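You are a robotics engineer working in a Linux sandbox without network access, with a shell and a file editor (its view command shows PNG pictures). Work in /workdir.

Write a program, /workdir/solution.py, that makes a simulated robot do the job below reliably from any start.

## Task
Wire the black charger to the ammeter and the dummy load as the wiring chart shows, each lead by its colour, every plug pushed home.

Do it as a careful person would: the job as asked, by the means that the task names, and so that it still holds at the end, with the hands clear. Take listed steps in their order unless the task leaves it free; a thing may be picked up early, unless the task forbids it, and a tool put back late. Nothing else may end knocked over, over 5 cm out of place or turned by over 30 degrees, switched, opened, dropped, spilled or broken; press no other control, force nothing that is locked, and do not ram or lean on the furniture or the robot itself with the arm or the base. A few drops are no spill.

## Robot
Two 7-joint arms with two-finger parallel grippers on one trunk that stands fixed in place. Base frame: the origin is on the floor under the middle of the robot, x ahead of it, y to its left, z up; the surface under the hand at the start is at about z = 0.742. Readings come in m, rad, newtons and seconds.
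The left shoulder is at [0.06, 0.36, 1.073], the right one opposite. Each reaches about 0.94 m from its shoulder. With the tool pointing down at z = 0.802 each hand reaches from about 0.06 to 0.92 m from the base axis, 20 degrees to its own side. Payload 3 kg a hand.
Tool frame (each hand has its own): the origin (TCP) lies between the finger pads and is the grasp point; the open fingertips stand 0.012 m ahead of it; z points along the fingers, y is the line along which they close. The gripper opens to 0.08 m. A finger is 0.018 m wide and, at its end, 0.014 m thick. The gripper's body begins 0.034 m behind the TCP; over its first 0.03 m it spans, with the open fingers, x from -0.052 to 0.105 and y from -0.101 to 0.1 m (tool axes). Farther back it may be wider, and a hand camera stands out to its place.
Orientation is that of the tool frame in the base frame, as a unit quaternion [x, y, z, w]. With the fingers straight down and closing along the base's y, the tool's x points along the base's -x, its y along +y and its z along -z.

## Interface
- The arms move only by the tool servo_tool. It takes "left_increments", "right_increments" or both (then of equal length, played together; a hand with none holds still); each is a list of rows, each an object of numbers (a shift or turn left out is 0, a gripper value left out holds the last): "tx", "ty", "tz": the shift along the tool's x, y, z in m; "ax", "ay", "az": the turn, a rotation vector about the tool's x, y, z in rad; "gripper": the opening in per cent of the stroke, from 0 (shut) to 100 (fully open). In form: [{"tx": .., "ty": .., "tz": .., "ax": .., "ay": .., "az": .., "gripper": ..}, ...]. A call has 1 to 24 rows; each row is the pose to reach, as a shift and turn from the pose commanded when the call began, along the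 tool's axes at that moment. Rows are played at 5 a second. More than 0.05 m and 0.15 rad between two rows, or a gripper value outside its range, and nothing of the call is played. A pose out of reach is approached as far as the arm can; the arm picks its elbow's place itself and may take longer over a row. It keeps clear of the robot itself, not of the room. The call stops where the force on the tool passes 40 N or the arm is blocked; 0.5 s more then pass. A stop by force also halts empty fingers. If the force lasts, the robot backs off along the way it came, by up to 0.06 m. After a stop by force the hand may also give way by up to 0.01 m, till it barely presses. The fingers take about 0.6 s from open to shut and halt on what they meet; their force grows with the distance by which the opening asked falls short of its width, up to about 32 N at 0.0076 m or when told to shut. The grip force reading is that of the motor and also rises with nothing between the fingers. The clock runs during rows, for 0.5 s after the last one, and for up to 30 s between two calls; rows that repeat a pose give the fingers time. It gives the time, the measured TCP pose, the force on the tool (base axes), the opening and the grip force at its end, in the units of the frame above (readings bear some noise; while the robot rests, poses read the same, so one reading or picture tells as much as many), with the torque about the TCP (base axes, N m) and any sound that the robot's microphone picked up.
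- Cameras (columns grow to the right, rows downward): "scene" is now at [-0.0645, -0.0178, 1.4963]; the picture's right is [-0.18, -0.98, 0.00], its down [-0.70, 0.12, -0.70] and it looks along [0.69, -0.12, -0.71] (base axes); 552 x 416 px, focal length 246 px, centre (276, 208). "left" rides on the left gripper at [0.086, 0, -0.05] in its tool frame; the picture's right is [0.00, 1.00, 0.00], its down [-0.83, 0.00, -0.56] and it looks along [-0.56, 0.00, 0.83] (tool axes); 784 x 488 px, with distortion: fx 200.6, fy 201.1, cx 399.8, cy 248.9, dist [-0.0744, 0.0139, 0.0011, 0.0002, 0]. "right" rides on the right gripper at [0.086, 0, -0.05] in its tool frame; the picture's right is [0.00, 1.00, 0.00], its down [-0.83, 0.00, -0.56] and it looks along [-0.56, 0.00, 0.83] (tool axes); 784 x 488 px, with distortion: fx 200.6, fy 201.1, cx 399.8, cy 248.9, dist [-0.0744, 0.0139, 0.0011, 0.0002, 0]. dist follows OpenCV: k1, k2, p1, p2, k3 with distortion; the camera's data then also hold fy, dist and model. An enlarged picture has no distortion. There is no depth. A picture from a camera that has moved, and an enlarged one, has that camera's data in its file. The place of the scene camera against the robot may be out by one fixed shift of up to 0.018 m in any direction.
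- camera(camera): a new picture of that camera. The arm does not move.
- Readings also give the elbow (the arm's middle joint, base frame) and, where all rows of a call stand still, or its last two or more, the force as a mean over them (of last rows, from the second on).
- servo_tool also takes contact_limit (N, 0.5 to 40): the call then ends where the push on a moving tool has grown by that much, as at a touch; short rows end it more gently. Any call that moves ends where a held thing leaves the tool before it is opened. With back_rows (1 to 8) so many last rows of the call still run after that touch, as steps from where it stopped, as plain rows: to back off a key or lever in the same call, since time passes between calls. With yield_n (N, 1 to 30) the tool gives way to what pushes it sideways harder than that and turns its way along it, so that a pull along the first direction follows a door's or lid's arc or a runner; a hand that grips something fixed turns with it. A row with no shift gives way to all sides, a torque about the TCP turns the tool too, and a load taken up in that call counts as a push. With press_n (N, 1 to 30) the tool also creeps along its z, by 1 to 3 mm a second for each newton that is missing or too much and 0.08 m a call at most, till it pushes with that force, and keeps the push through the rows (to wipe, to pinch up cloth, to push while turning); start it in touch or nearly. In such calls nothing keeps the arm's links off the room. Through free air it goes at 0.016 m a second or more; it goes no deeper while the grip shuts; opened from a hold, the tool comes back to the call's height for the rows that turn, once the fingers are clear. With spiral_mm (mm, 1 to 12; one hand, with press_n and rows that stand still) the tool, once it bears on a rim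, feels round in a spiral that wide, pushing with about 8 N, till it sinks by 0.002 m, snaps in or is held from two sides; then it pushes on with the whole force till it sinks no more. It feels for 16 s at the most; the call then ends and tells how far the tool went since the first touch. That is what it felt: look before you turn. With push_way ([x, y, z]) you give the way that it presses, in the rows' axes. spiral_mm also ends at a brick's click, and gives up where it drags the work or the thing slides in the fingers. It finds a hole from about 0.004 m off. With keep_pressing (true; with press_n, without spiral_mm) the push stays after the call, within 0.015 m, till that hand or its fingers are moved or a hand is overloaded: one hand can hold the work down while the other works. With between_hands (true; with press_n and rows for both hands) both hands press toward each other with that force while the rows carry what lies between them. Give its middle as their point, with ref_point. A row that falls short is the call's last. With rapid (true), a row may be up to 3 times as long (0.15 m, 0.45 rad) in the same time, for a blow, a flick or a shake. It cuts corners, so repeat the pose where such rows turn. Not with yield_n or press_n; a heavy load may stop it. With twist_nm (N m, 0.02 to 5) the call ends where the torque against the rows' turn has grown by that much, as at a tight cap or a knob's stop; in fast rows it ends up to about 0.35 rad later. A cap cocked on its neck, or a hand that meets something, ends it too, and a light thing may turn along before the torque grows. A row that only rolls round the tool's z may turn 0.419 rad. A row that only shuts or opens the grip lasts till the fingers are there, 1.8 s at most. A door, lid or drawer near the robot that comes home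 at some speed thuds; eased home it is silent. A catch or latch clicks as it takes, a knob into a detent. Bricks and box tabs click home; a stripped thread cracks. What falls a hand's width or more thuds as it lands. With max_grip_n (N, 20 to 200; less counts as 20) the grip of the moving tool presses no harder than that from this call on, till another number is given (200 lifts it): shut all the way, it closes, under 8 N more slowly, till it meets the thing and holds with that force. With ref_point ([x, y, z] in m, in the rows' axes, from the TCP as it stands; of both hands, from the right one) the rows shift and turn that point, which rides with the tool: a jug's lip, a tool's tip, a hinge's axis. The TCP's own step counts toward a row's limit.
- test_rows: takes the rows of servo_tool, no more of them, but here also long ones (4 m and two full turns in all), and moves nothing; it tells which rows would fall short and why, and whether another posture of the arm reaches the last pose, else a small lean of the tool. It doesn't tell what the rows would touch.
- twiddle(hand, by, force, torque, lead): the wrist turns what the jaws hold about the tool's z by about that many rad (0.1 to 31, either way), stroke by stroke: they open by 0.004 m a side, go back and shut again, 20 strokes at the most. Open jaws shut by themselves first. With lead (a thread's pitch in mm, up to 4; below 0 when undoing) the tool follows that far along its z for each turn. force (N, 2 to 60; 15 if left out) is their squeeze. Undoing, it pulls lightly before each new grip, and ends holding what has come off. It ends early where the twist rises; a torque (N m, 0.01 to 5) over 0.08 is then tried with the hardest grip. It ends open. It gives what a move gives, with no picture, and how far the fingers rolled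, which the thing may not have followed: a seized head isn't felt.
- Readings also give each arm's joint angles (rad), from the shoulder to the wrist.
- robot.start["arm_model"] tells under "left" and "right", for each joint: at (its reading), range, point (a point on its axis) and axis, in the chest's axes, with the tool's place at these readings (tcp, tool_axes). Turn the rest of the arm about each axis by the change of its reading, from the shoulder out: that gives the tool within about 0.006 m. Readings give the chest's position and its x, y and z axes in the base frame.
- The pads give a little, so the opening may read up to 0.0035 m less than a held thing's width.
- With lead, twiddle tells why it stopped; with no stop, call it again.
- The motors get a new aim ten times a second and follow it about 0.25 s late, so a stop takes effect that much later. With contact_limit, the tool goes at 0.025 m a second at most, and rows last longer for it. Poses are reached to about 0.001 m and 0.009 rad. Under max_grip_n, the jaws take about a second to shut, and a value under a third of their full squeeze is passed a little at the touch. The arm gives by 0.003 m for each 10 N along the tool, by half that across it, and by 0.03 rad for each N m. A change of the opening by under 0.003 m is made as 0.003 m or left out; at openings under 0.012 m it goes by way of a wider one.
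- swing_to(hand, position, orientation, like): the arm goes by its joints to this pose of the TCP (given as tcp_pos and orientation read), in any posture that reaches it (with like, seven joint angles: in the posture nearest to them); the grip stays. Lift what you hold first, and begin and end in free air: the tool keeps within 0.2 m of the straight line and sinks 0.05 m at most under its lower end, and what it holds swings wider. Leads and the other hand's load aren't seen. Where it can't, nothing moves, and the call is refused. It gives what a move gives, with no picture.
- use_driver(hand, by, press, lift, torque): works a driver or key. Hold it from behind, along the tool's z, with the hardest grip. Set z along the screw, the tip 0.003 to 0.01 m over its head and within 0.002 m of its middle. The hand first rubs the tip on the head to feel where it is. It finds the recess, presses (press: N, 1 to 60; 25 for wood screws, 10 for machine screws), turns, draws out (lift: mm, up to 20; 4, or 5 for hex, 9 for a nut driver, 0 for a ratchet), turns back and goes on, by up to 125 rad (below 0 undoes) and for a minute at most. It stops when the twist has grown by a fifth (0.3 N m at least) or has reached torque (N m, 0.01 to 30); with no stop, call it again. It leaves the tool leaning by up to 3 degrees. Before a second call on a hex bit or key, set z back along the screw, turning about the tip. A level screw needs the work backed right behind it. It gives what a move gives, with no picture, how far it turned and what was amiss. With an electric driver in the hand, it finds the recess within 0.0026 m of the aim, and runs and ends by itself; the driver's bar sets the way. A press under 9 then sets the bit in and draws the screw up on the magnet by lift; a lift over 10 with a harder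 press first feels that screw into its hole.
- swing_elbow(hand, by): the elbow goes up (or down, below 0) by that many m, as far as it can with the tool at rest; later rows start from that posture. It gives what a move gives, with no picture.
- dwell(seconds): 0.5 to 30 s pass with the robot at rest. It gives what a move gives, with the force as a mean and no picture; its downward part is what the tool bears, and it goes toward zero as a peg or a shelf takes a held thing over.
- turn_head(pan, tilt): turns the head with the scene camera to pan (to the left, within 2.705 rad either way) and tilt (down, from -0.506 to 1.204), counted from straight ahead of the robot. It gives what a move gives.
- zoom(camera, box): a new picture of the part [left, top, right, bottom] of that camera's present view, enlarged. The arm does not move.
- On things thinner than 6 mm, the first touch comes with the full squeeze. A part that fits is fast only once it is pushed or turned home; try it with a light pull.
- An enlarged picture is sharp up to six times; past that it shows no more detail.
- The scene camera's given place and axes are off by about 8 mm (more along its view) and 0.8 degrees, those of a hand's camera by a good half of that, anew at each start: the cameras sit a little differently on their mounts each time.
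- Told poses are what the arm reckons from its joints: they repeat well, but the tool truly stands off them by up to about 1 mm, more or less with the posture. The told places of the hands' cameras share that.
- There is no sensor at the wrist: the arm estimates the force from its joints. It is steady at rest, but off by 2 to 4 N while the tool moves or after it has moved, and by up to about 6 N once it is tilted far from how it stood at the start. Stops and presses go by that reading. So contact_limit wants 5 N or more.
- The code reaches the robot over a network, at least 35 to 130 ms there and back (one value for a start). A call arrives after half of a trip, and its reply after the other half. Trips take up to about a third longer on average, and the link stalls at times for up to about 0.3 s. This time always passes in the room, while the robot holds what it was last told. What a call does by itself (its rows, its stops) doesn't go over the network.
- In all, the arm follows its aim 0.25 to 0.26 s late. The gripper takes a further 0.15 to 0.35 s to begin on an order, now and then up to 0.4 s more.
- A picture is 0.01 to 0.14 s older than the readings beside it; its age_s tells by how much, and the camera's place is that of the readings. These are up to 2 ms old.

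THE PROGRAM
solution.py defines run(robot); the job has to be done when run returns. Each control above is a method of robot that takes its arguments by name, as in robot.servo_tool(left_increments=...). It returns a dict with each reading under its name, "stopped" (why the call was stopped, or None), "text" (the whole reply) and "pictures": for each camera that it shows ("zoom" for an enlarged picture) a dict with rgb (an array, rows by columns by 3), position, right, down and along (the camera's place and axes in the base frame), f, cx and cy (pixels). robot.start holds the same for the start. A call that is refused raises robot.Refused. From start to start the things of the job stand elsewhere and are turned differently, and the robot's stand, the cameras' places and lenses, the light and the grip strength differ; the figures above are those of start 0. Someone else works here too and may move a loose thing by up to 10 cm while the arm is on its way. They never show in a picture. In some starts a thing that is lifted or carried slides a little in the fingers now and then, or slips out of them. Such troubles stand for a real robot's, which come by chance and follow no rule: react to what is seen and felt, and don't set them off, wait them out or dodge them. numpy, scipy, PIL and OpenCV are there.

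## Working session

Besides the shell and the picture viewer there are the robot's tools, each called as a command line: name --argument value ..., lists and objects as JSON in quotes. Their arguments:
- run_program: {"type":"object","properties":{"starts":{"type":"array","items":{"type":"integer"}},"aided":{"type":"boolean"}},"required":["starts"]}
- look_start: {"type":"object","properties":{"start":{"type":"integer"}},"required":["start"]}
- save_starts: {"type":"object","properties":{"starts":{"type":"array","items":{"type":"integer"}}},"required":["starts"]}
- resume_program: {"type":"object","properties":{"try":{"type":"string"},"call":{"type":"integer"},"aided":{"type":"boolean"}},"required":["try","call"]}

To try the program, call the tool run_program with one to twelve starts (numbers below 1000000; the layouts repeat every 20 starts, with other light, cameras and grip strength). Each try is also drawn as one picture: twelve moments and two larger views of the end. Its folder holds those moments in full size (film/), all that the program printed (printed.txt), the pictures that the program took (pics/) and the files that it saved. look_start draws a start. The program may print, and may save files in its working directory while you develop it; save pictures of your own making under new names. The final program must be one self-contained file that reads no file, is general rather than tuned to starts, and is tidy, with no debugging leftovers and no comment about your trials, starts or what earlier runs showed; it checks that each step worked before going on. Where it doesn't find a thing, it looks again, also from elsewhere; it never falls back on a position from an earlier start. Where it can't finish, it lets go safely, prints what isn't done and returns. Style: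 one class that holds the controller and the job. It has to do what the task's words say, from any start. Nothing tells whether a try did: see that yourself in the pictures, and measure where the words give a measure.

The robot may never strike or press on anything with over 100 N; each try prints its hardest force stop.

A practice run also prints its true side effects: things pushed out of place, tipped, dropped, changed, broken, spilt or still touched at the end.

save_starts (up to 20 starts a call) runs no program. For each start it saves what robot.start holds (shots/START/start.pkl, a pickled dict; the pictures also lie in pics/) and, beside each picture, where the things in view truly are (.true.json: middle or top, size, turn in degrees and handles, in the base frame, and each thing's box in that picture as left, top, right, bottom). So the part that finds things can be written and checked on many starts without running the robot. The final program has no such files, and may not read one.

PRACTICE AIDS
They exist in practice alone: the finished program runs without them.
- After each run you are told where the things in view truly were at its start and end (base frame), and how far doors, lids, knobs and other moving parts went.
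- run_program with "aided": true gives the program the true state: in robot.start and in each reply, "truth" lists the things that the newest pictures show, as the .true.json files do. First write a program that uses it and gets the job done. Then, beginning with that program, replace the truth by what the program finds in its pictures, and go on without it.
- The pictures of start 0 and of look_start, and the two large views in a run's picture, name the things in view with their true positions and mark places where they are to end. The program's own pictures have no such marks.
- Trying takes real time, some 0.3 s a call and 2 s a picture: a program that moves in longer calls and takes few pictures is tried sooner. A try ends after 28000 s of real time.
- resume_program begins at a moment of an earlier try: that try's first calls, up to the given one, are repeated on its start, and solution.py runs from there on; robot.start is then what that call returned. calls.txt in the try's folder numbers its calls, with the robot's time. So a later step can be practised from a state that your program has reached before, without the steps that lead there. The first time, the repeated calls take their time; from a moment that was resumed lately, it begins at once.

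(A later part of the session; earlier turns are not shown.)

View /workdir/pics/s.png

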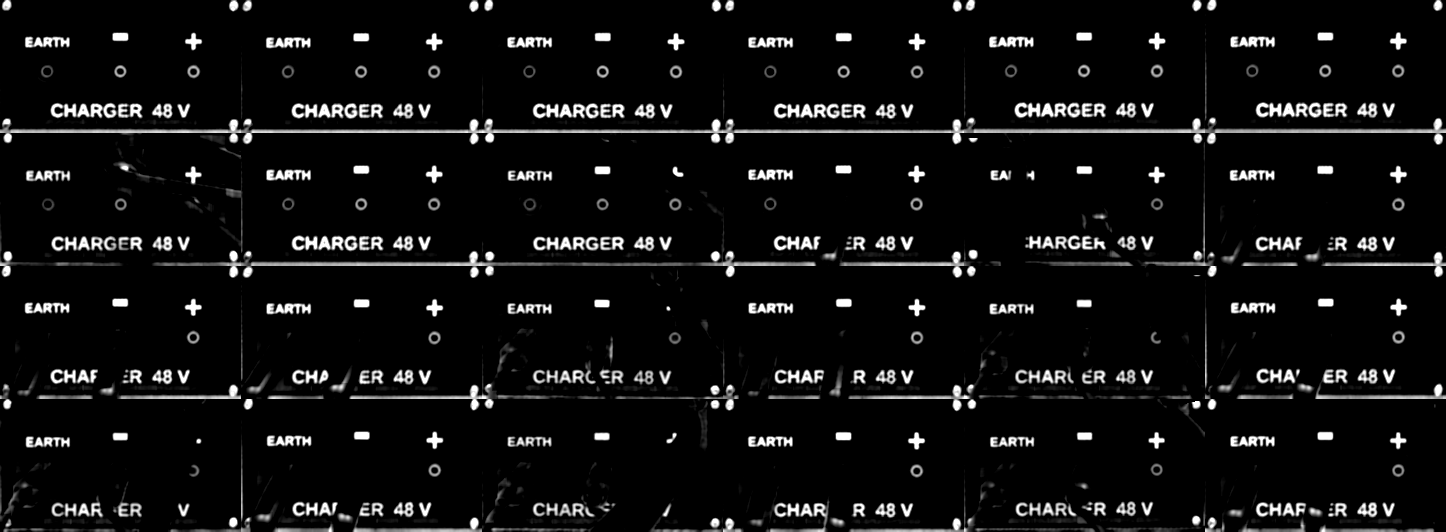

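```bash
cd /workdir; wc -l dev/p_*.py; cat dev/p_head.py
```

```text
    59 dev/p_head.py
   869 dev/p_job.py
   278 dev/p_motion.py
   577 dev/p_vision.py
  1783 total
"""Wires the charger to the ammeter and the dummy load with four banana leads."""
from contextlib import contextmanager, suppress
from functools import lru_cache, partial
from itertools import product
from types import SimpleNamespace as Rec

import cv2
import numpy as np
from scipy.optimize import least_squares
from scipy.spatial.transform import Rotation

rad = np.radians
UP = np.array([0.0, 0.0, 1.0])

TABLE = 0.742
SOCKET_HEIGHT = 0.042
APRON, APRON_SIDE = 0.30, 0.35  # the free bench reaches this far in front of the panels, and to either side

# The wiring chart: every lead joins the two sockets of its own colour.
CHART = {
    "red": ("charger", "ammeter"),
    "yellow": ("ammeter", "load"),
    "black": ("charger", "load"),
    "green": ("charger", "load"),
}
# Width, depth and height of each case, and how far left of its middle the sockets sit.
DEVICES = {
    "charger": Rec(size=(0.150, 0.255, 0.089), sockets={"green": 0.044, "black": 0.0, "red": -0.044}),
    "ammeter": Rec(size=(0.106, 0.110, 0.112), sockets={"red": 0.024, "yellow": -0.024}),
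    "load": Rec(size=(0.150, 0.130, 0.092), sockets={"yellow": 0.044, "green": 0.0, "black": -0.044}),
}
RING_RADIUS = 0.0075
MARK_CELL = 0.0006
HANDLE_LENGTH, HANDLE_RADIUS = 0.095, 0.016  # of the nut spinner that lies beside the work
# How a thin cable shifts the red, green and blue of the bench behind it.
CABLE_TINT = {"red": (0.6, -0.6, -0.5), "yellow": (0.5, 0.3, -0.9), "green": (-0.9, 0.7, -0.3), "black": (-0.4, -0.4, -0.4)}

# A plug is measured from its shoulder, the face that meets the panel.
PIN, BODY, TAIL = 0.016, 0.030, 0.009
PLUG_HALF, CHAMFER = 0.0065, 0.0024
FLAT = PLUG_HALF - CHAMFER
CABLE_LENGTH = 0.53

HANDS = ("left", "right")
SIDE = {"left": 1, "right": -1}
SHOULDER = np.array([0.06, 0.36, 1.073])
FINGERS_DOWN = np.diag([-1.0, 1.0, -1.0])
ON_CHAMFERS = 0.0138  # with a wider opening the fingers hold a plug by its chamfers
GRIP_BACK = 0.022     # the tool's middle grips this far behind a plug's shoulder
GRIP_LIFT = 0.0045    # the fingertips stay this high, above any cable that lies beside the plug
GRIP_OPEN = 0.027     # opening with which the fingers go round a plug
PINCH_OPEN = 0.018    # and round a cable
LEAD_REACH = 0.40     # a plug is never laid farther than this from its seated twin
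OPEN_GROUND = 0.12    # this far from the cases a plug can be gripped however it is turned
GIVE = 0.0003         # metres that the arm gives for a newton

Setback = RuntimeError  # a step didn't work; the job looks afresh and plans again
```

```bash
cd /workdir; cat dev/p_motion.py
```

```text
    """A pose is x, y, z of the tool, then its yaw, its tilt (fingers leaning forward, away from the
    hand's camera) and its roll about the forward direction."""

    def __init__(self, robot):
        self.robot = robot
        self.reading = robot.start
        self.troubles = (Setback, robot.Refused, ValueError, IndexError, cv2.error)
        self.mount = {hand: np.zeros(6) for hand in HANDS}
        self.white = {hand: np.ones(3, np.float32) for hand in HANDS}
        self.mat_light = dict.fromkeys(HANDS, 150.0)
        self.nominal_at, self.nominal_axes, self.aim = {}, {}, {}
        for hand in HANDS:
            at, axes = self.tool(hand)
            view = self.view_of(hand, robot.start["pictures"][hand])
            self.nominal_at[hand] = axes.T @ (view.told_at - at)
            self.nominal_axes[hand] = axes.T @ view.told_axes
            self.aim[hand] = np.array([*at, np.arctan2(-axes[1, 0], -axes[0, 0]), 0.0, 0.0])
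        self.places = {}
        self.loose, self.stuck = [], []
        self.seated = set()
        self.failures = []
        self.watcher = "left"
        self.mirages = []
        self.covered = None
        self.snagged = set()
        self.bench = self.whole_bench = None
        self.random = np.random.default_rng(0)

    # ------------------------------------------------------------------ arms

    def tool(self, hand):
        return np.array(self.reading[hand + "_tcp_pos"]), Rotation.from_quat(self.reading[hand + "_orientation"]).as_matrix()

    def opening(self, hand):
        return self.reading[hand + "_gripper_width"]

    def force(self, hand):
        return np.array(self.reading[hand + "_force"])

    @staticmethod
    def axes_of(pose):
        return Rotation.from_euler("ZXY", [pose[3], pose[5], -pose[4]]).as_matrix() @ FINGERS_DOWN

    @staticmethod
    def shifted(pose, shift):
        return pose + np.append(shift, np.zeros(3))

    @staticmethod
    def raised(pose, z):
        return np.array([*pose[:2], z, *pose[3:]])

    @staticmethod
    def between(poses, step, turn):
        """The poses along a path, at most a step and a turn apart."""
        out = []
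        for a, b in zip(poses, poses[1:]):
            count = int(max(1, np.ceil(np.linalg.norm((b - a)[:3]) / step), np.ceil(np.abs((b - a)[3:]).sum() / turn)))
            out += [a + (b - a) * k / count for k in range(1, count + 1)]
        return out

    def rows(self, hand, poses, **extra):
        at, axes = self.tool(hand)
        return [dict(zip(("tx", "ty", "tz", "ax", "ay", "az"),
                         map(float, [*(axes.T @ (pose[:3] - at)), *Rotation.from_matrix(axes.T @ self.axes_of(pose)).as_rotvec()])),
                     **extra) for pose in poses]

    def servo(self, hand, rows, **options):
        self.reading = self.robot.servo_tool(**{hand + "_increments": rows}, **options)
        return self.reading["stopped"]

    def here(self, hand):
        """The measured pose, with its yaw counted on from the last one aimed at."""
        at, axes = self.tool(hand)
        yaw, roll, tilt = Rotation.from_matrix(axes @ FINGERS_DOWN).as_euler("ZXY")
        return np.array([*at, self.aim[hand][3] + self.wrap(yaw - self.aim[hand][3]), -tilt, roll])

    def move(self, hand, *path, step=0.04, opening=None, touch=None):
        """Goes through the poses. With touch (N) it ends at a contact and tells so; any other stop is a setback.
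        A hand that may be caught in a lead goes gently till it is beyond the leads' reach."""
        poses = self.between([self.here(hand), *path], step, 0.125)
        extra = {} if opening is None else {"gripper": opening / 0.08 * 100}
        while poses:
            wary = hand in self.snagged and not touch
            count = next((k + 1 for k, pose in enumerate(poses[:23]) if wary and self.beyond_leads(pose, 0.01)), 23)
            batch, poses = poses[:count], poses[count:]
            options = {"contact_limit": touch or 12} if touch or wary else {}
            stopped = self.servo(hand, self.rows(hand, batch + batch[-1:] * (not poses), **extra), **options)
            self.aim[hand] = batch[len(batch) // 2]
            self.aim[hand] = self.here(hand)
            if self.felt_force():
                if touch:
                    return True
                self.snagged.add(hand)
            if stopped:
                raise Setback(f"the {hand} arm {stopped}")
            if self.beyond_leads(self.aim[hand]):
                self.snagged.discard(hand)
            if np.abs(self.aim[hand] - batch[-1])[:3].max() > 0.02 or np.abs(self.aim[hand] - batch[-1])[3:].max() > 0.1:
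                raise Setback(f"the {hand} arm fell short of its aim")
        return False

    def felt_force(self):
        return "force" in (self.reading["stopped"] or "")

    def settle(self, hand, pose):
        """Takes out the last millimetre of a move."""
        for _ in range(3):
            error = np.abs(self.here(hand) - pose)
            if error[:3].max() < 0.0006 and error[3:].max() < 0.01:
                break
            self.move(hand, pose)

    def grip(self, hand, opening):
        return self.servo(hand, [{"gripper": opening / 0.08 * 100}] * 2)

    def feel_in(self, hand, way):
        """Feels for a hole along a direction of the base frame, with a light push."""
        self.servo(hand, [{}] * 5, press_n=11, push_way=(self.tool(hand)[1].T @ way).tolist(), spiral_mm=4)

    def nudge(self, hand, shift, shares=(1, 1)):
        """Shifts the aim rather than the measured pose, so that a push is kept up."""
        shift = self.tool(hand)[1].T @ shift
        self.servo(hand, [dict(zip(("tx", "ty", "tz"), map(float, share * shift))) for share in shares])

    def lean(self, hand, push, rest):
        """Brings about a push by the arm's own give. Unlike a press by force, this can't shove a loose case
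        farther than a few millimetres. rest is the force reading in free air."""
        self.nudge(hand, (push - rest + self.force(hand)) * GIVE)

    def ease(self, hand, rest):
        for _ in range(4):
            if np.linalg.norm(self.force(hand) - rest) > 4:
                self.lean(hand, np.zeros(3), rest)

    def snapped(self):
        return "snap" in self.reading["text"]

    def picture(self, hand):
        return self.view_of(hand, self.robot.camera(camera=hand)["pictures"][hand])

    def close_up(self, hand, points, margin):
        """An enlarged picture of the surroundings of some points."""
        at, axes = self.tool(hand)
        view = self.view_of(hand, self.robot.start["pictures"][hand])
        view.told_at, view.told_axes = at + axes @ self.nominal_at[hand], axes @ self.nominal_axes[hand]
        around = np.reshape(points, (-1, 1, 3)) + margin * np.vstack([np.eye(3), -np.eye(3)])
        pixels = self.project(view, around.reshape(-1, 3))
        size = np.array(view.rgb.shape[1::-1])
        half = size / 2 * np.clip((np.ptp(pixels, axis=0) / size).max(), 1 / 6, 0.6)
        middle = np.clip((pixels.min(0) + pixels.max(0)) / 2, half, size - half)
        box = [int(v) for v in (*np.ceil(middle - half), *np.floor(middle + half))]
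        return self.view_of(hand, self.robot.zoom(camera=hand, box=box)["pictures"]["zoom"])

    # ------------------------------------------------------------------ reach and clearance

    def stretch(self, hand, pose):
        """Distance from the shoulder to the wrist, and the wrist's bearing from the shoulder."""
        along = self.axes_of(pose)[:, 2]
        arm = pose[:3] - 0.207 * along - SHOULDER * [1, SIDE[hand], 1]
        return np.hypot(arm @ along, np.linalg.norm(np.cross(arm, along)) - 0.088), np.arctan2(arm[1], arm[0])

    def cramp(self, hand, pose):
        """How near a pose comes to folding the elbow right up or bending the wrist right back, from 0 to 1 and beyond."""
        length, bearing = self.stretch(hand, pose)
        along = self.axes_of(pose)[:, 2]
        pitch = np.arctan2(-along[2], along @ self.heading(bearing))
        drop = SHOULDER[2] - pose[2] + 0.207 * along[2] + 0.088 * np.cos(pitch)
        forearm = np.arcsin(min(drop / length, 1)) + np.arccos(min((length ** 2 + 0.0476) / (0.7856 * length), 1)) + 0.211
        return max(0, (0.32 - length) / 0.06, (forearm - pitch - 0.15) / 0.37)

    def within_reach(self, hand, pose):
        """The pose with its yaw in the range of this hand's last joint, or None if it is out of reach."""
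        length, bearing = self.stretch(hand, pose)
        middle = bearing - SIDE[hand] * rad(45)
        turn = self.wrap(pose[3] - middle)
        if length > 0.695 or abs(turn) > rad(152):
            return None
        return np.array([*pose[:3], middle + turn, *pose[4:]])

    def at_ease(self, hand, pose):
        return self.within_reach(hand, pose) is not None and self.cramp(hand, pose) < 1

    def arm_follows(self, hand, path):
        poses = self.between([self.here(hand), *path], 1.0, 1.2)
        try:
            return "fall short" not in self.robot.test_rows(**{hand + "_increments": self.rows(hand, poses)})["text"]
        except self.robot.Refused:
            return False

    @staticmethod
    @lru_cache(None)
    def hand_points(opening):
        """Points on the fingers, and on the rest of the hand and wrist, in the tool's frame."""
        def block(xs, ys, zs):
            return np.stack(np.meshgrid(xs, ys, zs), -1).reshape(-1, 3)

        span = np.linspace
        fingers = [block(span(-0.009, 0.009, 4), side * (opening / 2 + np.array(ys)), [z]) for side in (-1, 1)
                   for z, ys in ((0.012, (0, 0.007, 0.014)), (0.005, (0, 0.014)), (-0.002, (0, 0.015)), (-0.01, (0, 0.018)),
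                                 (-0.018, (0.006, 0.022)), (-0.026, (0.006, 0.026)))]
        palm = block(span(-0.019, 0.019, 5), span(-0.101, 0.101, 35), [-0.034])
        flanks = [block([-x, x], span(-0.101, 0.101, 21), [z])
                  for x, z in ((0.019, -0.044), (0.019, -0.054), (0.02, -0.064), (0.025, -0.08), (0.032, -0.1))]
        back = block(span(-0.052, -0.022, 7), span(-0.025, 0.025, 7), [-0.045, -0.06, -0.08])
        camera = [block([x], span(-0.018, 0.018, 5), [z])
                  for x, z in ((0.1, -0.054), (0.106, -0.064), (0.088, -0.06), (0.075, -0.068))]
        angles = span(0, 2 * np.pi, 20, endpoint=False)
        wrist = [np.stack([r * np.cos(angles), r * np.sin(angles), np.full(20, z)], 1)
                 for r, z in ((0.046, -0.1), (0.05, -0.15), (0.06, -0.2))]
        return np.vstack(fingers), np.vstack([palm, *flanks, back, *camera, *wrist])

    def free_sockets(self, colour=None):
        return [(device, c) for c in CHART for device in CHART[c] if (device, c) not in self.seated and colour in (None, c)]

    def seated_plug(self, device, colour):
        return Rec(colour=colour, at=self.socket(device, colour), yaw=self.places[device][3])

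    def beyond_leads(self, pose, margin=0.0):
        """Whether the fingers are so far off that no lead with both its plugs in can still hang on them."""
        tails = [[self.along(self.seated_plug(device, colour), BODY + TAIL) for device in devices]
                 for colour, devices in CHART.items() if not self.free_sockets(colour)]
        return pose[2] > TABLE + 0.19 and all(np.linalg.norm(pose[:3] - pair, axis=1).sum() > CABLE_LENGTH + margin for pair in tails)

    def clearance(self, pose, opening, ignore=(), seated=None):
        """The hand's least distance from the cases, the plugs and (fingers apart) the bench."""
        axes = self.axes_of(pose)
        fingers, rest = (pose[:3] + part @ axes.T for part in self.hand_points(opening))
        points = np.vstack([fingers, rest])
        least = min([rest[:, 2].min() - TABLE] + [self.case_distance(device, points).min() for device in self.places])
        points = points[points[:, 2] < TABLE + SOCKET_HEIGHT + 0.03]
        plugs = [self.seated_plug(*key) for key in (self.seated if seated is None else seated)]
        for plug in plugs + [p for p in self.loose if not any(p is other for other in ignore)]:
            if len(points) and np.linalg.norm(plug.at - pose[:3]) < 0.18:
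                ahead = self.heading(plug.yaw)
                for middle, half in ((-BODY / 2, (BODY / 2, PLUG_HALF, PLUG_HALF)), (-0.0125, (0.028, 0.003, 0.003))):
                    least = min(least, self.box_distance(points, plug.at + middle * ahead, plug.yaw, np.array(half)).min())
        return least

    def route(self, start, goal, opening):
        """Poses that lead from start to goal: up, across at the lowest free height, and down."""
        for height in (0.075, 0.10, 0.13, 0.17):
            a, b = (self.raised(pose, max(pose[2], TABLE + height)) for pose in (start, goal))
            if all(self.clearance(pose, opening) > 0.012 for pose in self.between([a, b], 0.02, 0.15)[:-1]):
                break
        return [a, b, goal]

    def travel(self, hand, goal, opening=None, step=0.04):
        """Takes a hand to a pose, with the other hand out of its way."""
        self.park(HANDS[1 - HANDS.index(hand)])
        width = round(max(self.opening(hand), opening or 0), 3)
        self.move(hand, *self.route(self.here(hand), goal, width), opening=opening, step=step)

    def park(self, hand):
        """Takes a hand to its own side."""
        self.unwind(hand)
        goal, now = np.array([0.36, SIDE[hand] * 0.52, 1.05, 0, 0, 0]), self.here(hand)
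        if np.abs(now - goal).max() > 0.02:
            self.move(hand, self.raised(now, max(now[2], TABLE + 0.15)), goal, step=0.048)

    def unwind(self, hand):
        """The arm's joints wind up as it works. If they have, it lifts the hand and swings into an easy posture.
        A wrist that has turned over only lets the hand rise if the fingers lean well forward."""
        for outward in np.arange(6) * 0.04:
            joints = np.abs(self.reading[hand + "_joint angles"])
            if max(joints[2], joints[4]) < 1.0:
                return
            now = self.here(hand)
            high = np.array([min(now[0], 0.44), now[1], 1.05, now[3], rad(50) if joints[4] > 1.5 else now[4], now[5]])
            with suppress(Setback):
                self.move(hand, self.raised(now, max(now[2], TABLE + 0.13)), high, step=0.048)
            goal = np.array([0.42, high[1] + SIDE[hand] * outward, 1.05, 0, 0, 0])
            turn = float(-SIDE[hand] * self.stretch(hand, goal)[1])
            with suppress(self.robot.Refused):
                if self.here(hand)[2] > 0.97 and not self.felt_force():
                    self.reading = self.robot.swing_to(hand=hand, position=goal[:3].tolist(), orientation=[0, 1, 0, 0],
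                                                       like=[turn, -0.1, 0, 2.3, 0, 1.0, turn])
                    self.aim[hand] = goal
                    return
```

```bash
cd /workdir; sed -n 1,330p dev/p_job.py
```

```text
    # ------------------------------------------------------------------ survey

    def camera_pose(self, hand, at, yaw, tilt):
        """The tool's pose that puts the hand's camera at a point."""
        pose = np.array([*at, yaw, tilt, 0.0])
        return self.shifted(pose, -self.axes_of(pose) @ self.nominal_at[hand])

    def panel_line(self):
        """The x of the fixed panels and the y of the middle of the three cases."""
        return self.places["ammeter"][0], (self.places["charger"][1] + self.places["load"][1]) / 2

    def from_edge(self, point):
        """How far a point lies inside the free part of the bench, which ends at the front edge and at both sides."""
        x, y = self.panel_line()
        return min(point[0] - x + APRON, APRON_SIDE - abs(point[1] - y))

    def find_devices(self):
        for hand, x, y in (("right", 0.36, 0.0), ("right", 0.46, -0.12), ("left", 0.36, 0.16), ("left", 0.48, 0.24),
                           ("right", 0.28, 0.0)):
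            self.travel(hand, self.camera_pose(hand, (x, y, TABLE + 0.30), 0, rad(15)), opening=0.08)
            self.balance_white(self.picture(hand))
            view = self.close_up(hand, [(x + 0.3, y + dy, TABLE + SOCKET_HEIGHT) for dy in (-0.33, 0.33)], 0.03)
            for device in DEVICES:
                place = None if device in self.places else self.spot_device(view, device)
                if place is not None:
                    self.places[device] = place
            if len(self.places) == len(DEVICES):
                return
        raise Setback("not found: " + ", ".join(d for d in DEVICES if d not in self.places))

    def sight_rings(self, view, places, reach):
        """Where the free sockets of the devices at about the given places show in a picture."""
        sightings = []
        for device, place in places.items():
            yaw = place[3]
            for colour in DEVICES[device].sockets:
                near = self.socket(device, colour, place)
                ray = near - self.eye(view)[0]
                distance = np.linalg.norm(ray)
                if (device, colour) in self.seated or ray @ self.heading(yaw) < 0.45 * distance:
                    continue
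                point, score = self.find_ring(view, near, yaw, reach)
                if score > 0.45:
                    sightings.append(Rec(view=view, device=device, colour=colour, point=point, pixel=self.project(view, point),
                                         metres=distance / view.focal[0], error=0.0002 + 0.3 * distance / view.focal[0]))
        return sightings

    def adjust(self, sightings):
        """Fits the devices' places and the errors of the camera mounts to all sightings of the rings."""
        before = np.concatenate([self.mount[hand] for hand in HANDS] + [self.places[device] for device in DEVICES])
        prior = np.append(np.zeros(12), before[12:])
        spread = np.array(([0.004] * 3 + [0.01] * 3) * 2 + [0.03, 0.03, 0.002, 0.2] * 3)

        def unpack(z):
            x = prior + z * spread
            return dict(zip(HANDS, x[:12].reshape(2, 6))), dict(zip(DEVICES, x[12:].reshape(3, 4)))

        def residual(z):
            mounts, places = unpack(z)
            misses = [(self.project(s.view, self.socket(s.device, s.colour, places[s.device]), mounts[s.view.hand]) - s.pixel)
                      * s.metres / s.error for s in sightings]
            heights = [(place[2] - TABLE - SOCKET_HEIGHT) / 0.0007 for place in places.values()]
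            return np.concatenate([*misses, heights, z])

        self.mount, self.places = unpack(least_squares(residual, (before - prior) / spread, loss="soft_l1", max_nfev=25).x)

    def calibrate(self):
        """Each hand looks at the sockets from several sides, which gives their places and its camera's error."""
        sightings = []
        for hand, devices in (("right", ("ammeter", "load")), ("left", ("ammeter", "charger"))):
            x = min(self.places[device][0] for device in devices)
            y = np.mean([self.places[device][1] for device in devices])
            own = 0
            for back, aside, height, yaw, tilt in ((0.25, 0, 0.28, 0, 0), (0.14, 0.1, 0.2, -50, 0), (0.21, 0, 0.09, 0, 25),
                                                   (0.19, -0.1, 0.13, 35, 20), (0.13, 0, 0.2, 0, -15)):
                pose = self.camera_pose(hand, (x - back, y + SIDE[hand] * aside, TABLE + height), SIDE[hand] * rad(yaw), rad(tilt))
                while self.within_reach(hand, pose) is None or self.clearance(pose, 0.08) < 0.02:
                    pose = self.shifted(pose, [-0.02, SIDE[hand] * 0.015, 0.005])
                self.travel(hand, pose, opening=0.08)
                view = self.picture(hand)
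                if not own:
                    self.balance_white(view)
                seen = self.sight_rings(view, self.places, 0.014 if own < 12 else 0.008)
                own += len(seen)
                sightings += seen
                self.adjust(sightings)
            if own < 10:
                raise Setback(f"the {hand} camera saw too few sockets")

    def sight_charger(self, hand):
        """The loose charger's present place, from its free sockets, or None if none of them shows."""
        if all(("charger", colour) in self.seated for colour in DEVICES["charger"].sockets):
            return None
        place = self.places["charger"]
        view = self.close_up(hand, place[:3], 0.13)
        seen = self.sight_rings(view, {"charger": place}, 0.012)
        if not seen:
            found = self.spot_device(view, "charger")
            if found is None:
                return None
            place = np.array([*found[:2], place[2], found[3]])
            seen = self.sight_rings(view, {"charger": place}, 0.012)
        spread = np.array([0.02, 0.02, 0, 0.03])

        def residual(z):
            misses = [(self.project(view, self.socket("charger", s.colour, place + z * spread)) - s.pixel) * s.metres / 0.0005
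                      for s in seen]
            return np.concatenate([*misses, z])

        return place + least_squares(residual, np.zeros(4), loss="soft_l1").x * spread

    def look_round(self, attempt=0):
        """Looks over the bench from above and lists the plugs that are still to be wired."""
        hand = self.watcher
        x, y = self.panel_line()
        back, aside, height = ((0.24, 0, 0.33), (0.2, 0.17, 0.29), (0.2, -0.17, 0.29), (0.3, 0, 0.29), (0.16, 0, 0.27))[attempt % 5]
        pose = self.camera_pose(hand, (x - back, y + aside + SIDE[hand] * 0.03, TABLE + height), 0, rad(-5))
        if self.within_reach(hand, pose) is None:
            hand = self.watcher = HANDS[1 - HANDS.index(hand)]
        self.park(HANDS[1 - HANDS.index(hand)])
        self.unwind(hand)
        self.travel(hand, pose, opening=0.08, step=0.048)
        seen = self.sight_charger(hand)
        if seen is not None:
            self.places["charger"] = seen
        corners = ((-0.31, -0.03), (-0.31, 0.34), (0.07, 0.4))
        halves = [self.close_up(hand, [(x + dx, y + side * dy, TABLE) for dx, dy in corners], 0.005) for side in (-1, 1)]
        self.bench = self.whole_bench = self.top_view([self.picture(hand), *halves], (x - 0.1, y), (0.26, 0.5))
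        for socket in sorted(self.seated, reverse=True):
            if self.came_out(*socket):
                self.seated.remove(socket)
        self.loose = [plug for colour in CHART if self.free_sockets(colour) for plug in self.likely_plugs(colour)]

    def came_out(self, device, colour):
        """Whether a socket that had its plug shows empty again. Black doesn't show against the charger's case,
        so there it counts whether more black plugs lie about than there should be."""
        if (device, colour) == ("charger", "black"):
            return sum(plug.doubt < 0.25 for plug in self.find_plugs(colour)) > len(self.free_sockets(colour))
        plug = self.seated_plug(device, colour)
        view = self.best_view(plug.at)
        return self.body_shows(view, plug) < 0.3 and self.find_ring(view, plug.at, plug.yaw, 0.005)[1] > 0.64

    def likely_plugs(self, colour):
        """The loose plugs of a lead: what shows now, and what was seen before and may be half hidden now."""
        found = self.find_plugs(colour)
        for plug in found:
            if plug.doubt > 0.25:
                plug.doubt += 0.2 * sum(c == colour and np.linalg.norm(at - self.middle(plug)) < 0.012 for c, at in self.mirages)
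        for old in [plug for plug in self.loose if plug.colour == colour]:
            same = [plug for plug in found if np.linalg.norm(self.middle(plug) - self.middle(old)) < 0.008]
            shows = self.body_shows(self.best_view(old.at), old)
            if not same and shows > 0.5:
                old.doubt, old.sure = max(old.doubt, 0.4), False
                found.append(old)
            elif same and old.sure and same[0].doubt > 0.25 and shows > 0.55:
                found = [old if plug is same[0] else plug for plug in found]
        return sorted((plug for plug in found if plug.doubt < 0.6), key=lambda p: p.doubt)[:len(self.free_sockets(colour))]

    def heaps(self, colour):
        """Stand-ins for plugs that can't be made out: the spots of the free bench where their colour lies thickest."""
        thickness = cv2.blur(self.bench.cover[colour], (15, 15))
        rows, cols = np.nonzero((thickness > 0.25) & (thickness >= cv2.dilate(thickness, np.ones((61, 61)))))
        spots = [self.bench.corner + [rows[k] / 1000, cols[k] / 1000, 0] for k in np.argsort(-thickness[rows, cols])]
        known = [self.middle(plug) for plug in self.loose if plug.doubt < 0.25]
        return [Rec(colour=colour, at=at + [BODY / 2, 0, 0], yaw=0.0, doubt=1.0) for at in spots
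                if self.from_edge(at) > 0.01 and self.nearest_case(at)[0] > 0.005
                and all(np.linalg.norm(at - other) > 0.025 for other in known)][:3]

    # ------------------------------------------------------------------ planning

    def grip_pose(self, plug, tilt, reverse=False):
        """The pose that grips a lying plug."""
        height = 0.012 * np.cos(tilt) + 0.009 * abs(np.sin(tilt)) + GRIP_LIFT
        back = BODY / 2 + (GRIP_BACK - BODY / 2) * tilt / rad(28) * (-1 if reverse else 1)
        at = plug.at - back * self.heading(plug.yaw)
        return np.array([at[0], at[1], TABLE + height, plug.yaw + np.pi * reverse, tilt, 0.0])

    def hold_of(self, plug, pose):
        """How a plug lies in the hand: how far its shoulder is ahead of and above the tool's middle when
        the plug is level, and the tilt that the tool then has."""
        offset = plug.at - pose[:3]
        return np.array([offset @ self.heading(pose[3]), offset[2], pose[4]])

    @staticmethod
    def holding_pose(hold, at, yaw, roll=0.0):
        """The tool's pose that brings a held plug's shoulder level to a point."""
        offset = Rotation.from_euler("ZX", [yaw, roll]).apply([hold[0], 0, hold[1]])
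        return np.array([*(at - offset), yaw, hold[2], roll])

    def seat_pose(self, hand, hold, socket, seated):
        """The pose at which a held plug is home, rolled as far as the neighbours require, and the hand's room there."""
        seats = [(None, -1.0)]
        for roll in rad(sorted(range(-39, 40, 3), key=abs)):
            pose = self.within_reach(hand, self.holding_pose(hold, self.socket(*socket), self.places[socket[0]][3], roll))
            if pose is not None and seats[-1][1] < 0.005:
                seats.append((pose, min(self.clearance(pose, 0.021, seated=seated - {socket}), 0.005)))
        return max(seats, key=lambda seat: seat[1] if seat[0] is None else seat[1] - 0.001 * abs(seat[0][5]))

    def finger_strips(self, pose, near, far):
        """Points of the bench under the fingertips, on both sides between two distances from their middle."""
        ticks = np.arange(near, far, 0.001)
        along, across = np.meshgrid(np.linspace(-0.012, 0.012, 13), np.r_[-ticks, ticks])
        tips = pose[:3] + 0.006 * self.axes_of(pose)[:, 2]
        return tips + along[..., None] * self.heading(pose[3]) + across[..., None] * self.heading(pose[3] + np.pi / 2)

    def finger_clutter(self, pose, colour):
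        """How far cables cover the open fingers' landing places, and how far other leads run between them."""
        return self.clutter(self.finger_strips(pose, 0.012, 0.029)) + 1.5 * self.clutter(self.finger_strips(pose, 0, 0.012), but=[colour])

    def threading(self, pose, colour):
        """How far leads that hang from a socket run between the open fingers. Such a lead doesn't lie flat, so
        the closing fingers would wedge it against the plug."""
        flat = [c for c in CHART if c == colour or len(self.free_sockets(c)) == 2]
        return self.clutter(self.finger_strips(pose, 0, 0.019), but=flat)

    def grip_fits(self, hand, plug, tilt, reverse=False, ignore=(), room=0.004):
        """The grip pose if the arm reaches it and the hand has room on its way down, else None."""
        pose = self.within_reach(hand, self.grip_pose(plug, tilt, reverse))
        if pose is None or self.cramp(hand, pose) > 1:
            return None
        descent = (self.shifted(pose, UP * z) for z in (0, 0.02, 0.04))
        return pose if all(self.clearance(step, GRIP_OPEN, (plug, *ignore)) >= room for step in descent) else None

    def grips(self, plug, ignore=(), room=0.004):
        """All ways to take hold of a plug, whether or not it can then be wired."""
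        for hand, reverse, tilt in product(HANDS, (False, True), rad(np.array([8, 25, -20]))):
            pose = self.grip_fits(hand, plug, tilt, reverse, ignore, room)
            if pose is not None:
                yield hand, tilt, reverse, pose

    def nearest_case(self, point):
        """The distance of a point from the nearest case, and that case's yaw."""
        return min((self.case_distance(device, point), place[3]) for device, place in self.places.items())

    def gap(self, plug, other):
        """The least distance between the axes of two plugs."""
        one, two = (self.along(p, np.linspace(-PIN, BODY + TAIL, 8)) for p in (plug, other))
        return np.linalg.norm(one[:, None] - two, axis=-1).min()

    @staticmethod
    def moved(plug, shift):
        return Rec(colour=plug.colour, at=plug.at + shift, yaw=plug.yaw)

    def in_the_way(self, spot, plug):
        """Whether a plug that is put on a spot lies where another one still has to be raked out."""
        for other in self.stuck:
            room, yaw = self.nearest_case(self.middle(other))
            lane = [self.moved(other, -s * self.heading(yaw)) for s in np.arange(0, OPEN_GROUND - room + 0.01, 0.02)]
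            if other is not plug and any(self.gap(spot, place) < 0.04 for place in lane):
                return True
        return False

    def seat_room(self, socket, seated):
        """The most room that either hand has at a socket."""
        holds = [np.array([GRIP_BACK, -0.008 - GRIP_LIFT, rad(tilt)]) for tilt in (27, 31)]
        return max(self.seat_pose(hand, hold, socket, seated)[1] for hold in holds for hand in HANDS)

    def obstructs(self, socket):
        """Whether a plug in this socket would cramp the hand at a free one, more so than the other way round."""
        for other in self.free_sockets():
            left = self.seat_room(other, self.seated | {socket}) if other != socket and other[0] == socket[0] else np.inf
            if left < 0.003 and left < min(self.seat_room(other, self.seated) - 0.0005, self.seat_room(socket, self.seated | {other})):
                return True
        return False

    def direct_moves(self, plug, devices, ignore=()):
        """The ways to take a plug from where it lies straight to a socket."""
        for device, hand in product(devices, HANDS):
            for tilt in rad([27, 31, 22]):
                pose = self.grip_fits(hand, plug, tilt, ignore=ignore)
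                if pose is None:
                    continue
                seat, room = self.seat_pose(hand, self.hold_of(plug, pose), (device, plug.colour), self.seated)
                if room > 0:
                    strain = max(self.stretch(hand, p)[0] for p in (pose, seat))
                    cost = (10 * max(strain - 0.64, 0) + 1.5 * self.cramp(hand, pose) + self.cramp(hand, seat)
                            + 0.3 * abs(pose[3] - seat[3]) + abs(seat[5]) + 3 * np.linalg.norm((seat - pose)[:3])
                            + 3 * self.finger_clutter(pose, plug.colour) + 4 * self.nearest_case(plug.at)[0] + 300 * max(0.003 - room, 0))
                    yield Rec(act=self.wire, plug=plug, hand=hand, tilt=tilt, reverse=False, device=device,
                              path=[pose, seat], cost=cost)
                if room > 0.003:
                    break

    def staging_moves(self, plug, devices):
        """The ways to lay a plug down elsewhere so that it can be wired from there."""
        x, y = self.panel_line()
        anchors = [self.socket(*key) for key in self.seated if key[1] == plug.colour]
        grips = list(self.grips(plug))
        spots = []
        for back, aside, yaw in product(np.arange(0.08, 0.22, 0.02), np.arange(-0.3, 0.31, 0.03), rad(np.arange(-66, 67, 22))):
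            spot = Rec(colour=plug.colour, at=np.array([x - back, y + aside, TABLE + PLUG_HALF]), yaw=yaw)
            if grips and np.linalg.norm(spot.at - plug.at) > 0.03 and all(np.linalg.norm(spot.at - at) < LEAD_REACH for at in anchors):
                spot.cost = (8 * self.clutter_round(spot.at, yaw) + 2 * np.linalg.norm(spot.at - plug.at)
                             + 0.1 * abs(self.wrap(yaw - plug.yaw)) + 0.05 * abs(yaw) + 0.05 * self.random.random())
                spots.append(spot)
        count = 0
        for spot in sorted(spots, key=lambda s: s.cost)[:300]:
            for hand, tilt, reverse, pose in [] if self.in_the_way(spot, plug) else grips:
                down = self.grip_fits(hand, spot, tilt, reverse, ignore=(plug,), room=0.008)
                if down is not None and abs(down[3] - pose[3]) < rad(200):
                    if any(self.stretch(m.hand, m.path[0])[0] < 0.675 and self.cramp(m.hand, m.path[0]) < 0.4
                           for m in self.direct_moves(spot, devices, ignore=(plug,))):
                        count += 1
                        yield Rec(act=self.relay, plug=plug, hand=hand, tilt=tilt, reverse=reverse, path=[pose, down],
                                  cost=spot.cost + 3 * self.finger_clutter(pose, plug.colour))
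                    break
            if count >= 4:
                return

    def rake_entry(self, hand, plug, point, way, yaw, wanted):
        """Where the shut fingertips can come down beyond a point, as near to the wanted gap as there is room for.
        Gives the poses of the descent and the gap, or None."""
        for gap, tilt in product(np.arange(wanted, 0.001, -0.002), rad(np.array([12, 20, 27, 33]))):
            heel = 0.012 * np.sin(tilt) + 0.009 * np.cos(tilt) * (way @ self.heading(yaw))
            at = point - (gap + 0.014 * abs(way @ self.heading(yaw + np.pi / 2))) * way - heel * self.heading(yaw)
            height = 0.012 * np.cos(tilt) + 0.009 * np.sin(tilt) + 0.001
            start = self.within_reach(hand, np.array([at[0], at[1], TABLE + height, yaw, tilt, 0]))
            if start is None or self.cramp(hand, start) > 1 or self.clearance(start, 0, (plug,)) < 0.0015:
                continue
            descent = [self.shifted(start, 0.015 * UP - s * self.axes_of(start)[:, 2]) for s in (0.05, 0.033, 0.017, 0)]
            if all(self.clearance(pose, 0, (plug,)) > 0.0015 for pose in descent):
                return [descent[0], descent[-1], start], gap
        return None

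    def rakes(self, plug, cable, way, yaw):
        """The ways to set the shut fingers behind a plug or its cable, so as to shove it along a way."""
        handles = [(self.along(plug, back), self.heading(plug.yaw), gap) for back, gap in ((0.023, 0.016), (0.046, 0.01))]
        handles += [(b, b - a, 0.01) for a, b in zip(cable[:5], cable[1:])]
        for hand, (point, line, wanted) in product(HANDS, handles):
            entry = self.rake_entry(hand, plug, point, way, yaw, wanted) if abs(way @ line) < 0.82 * np.linalg.norm(line) else None
```

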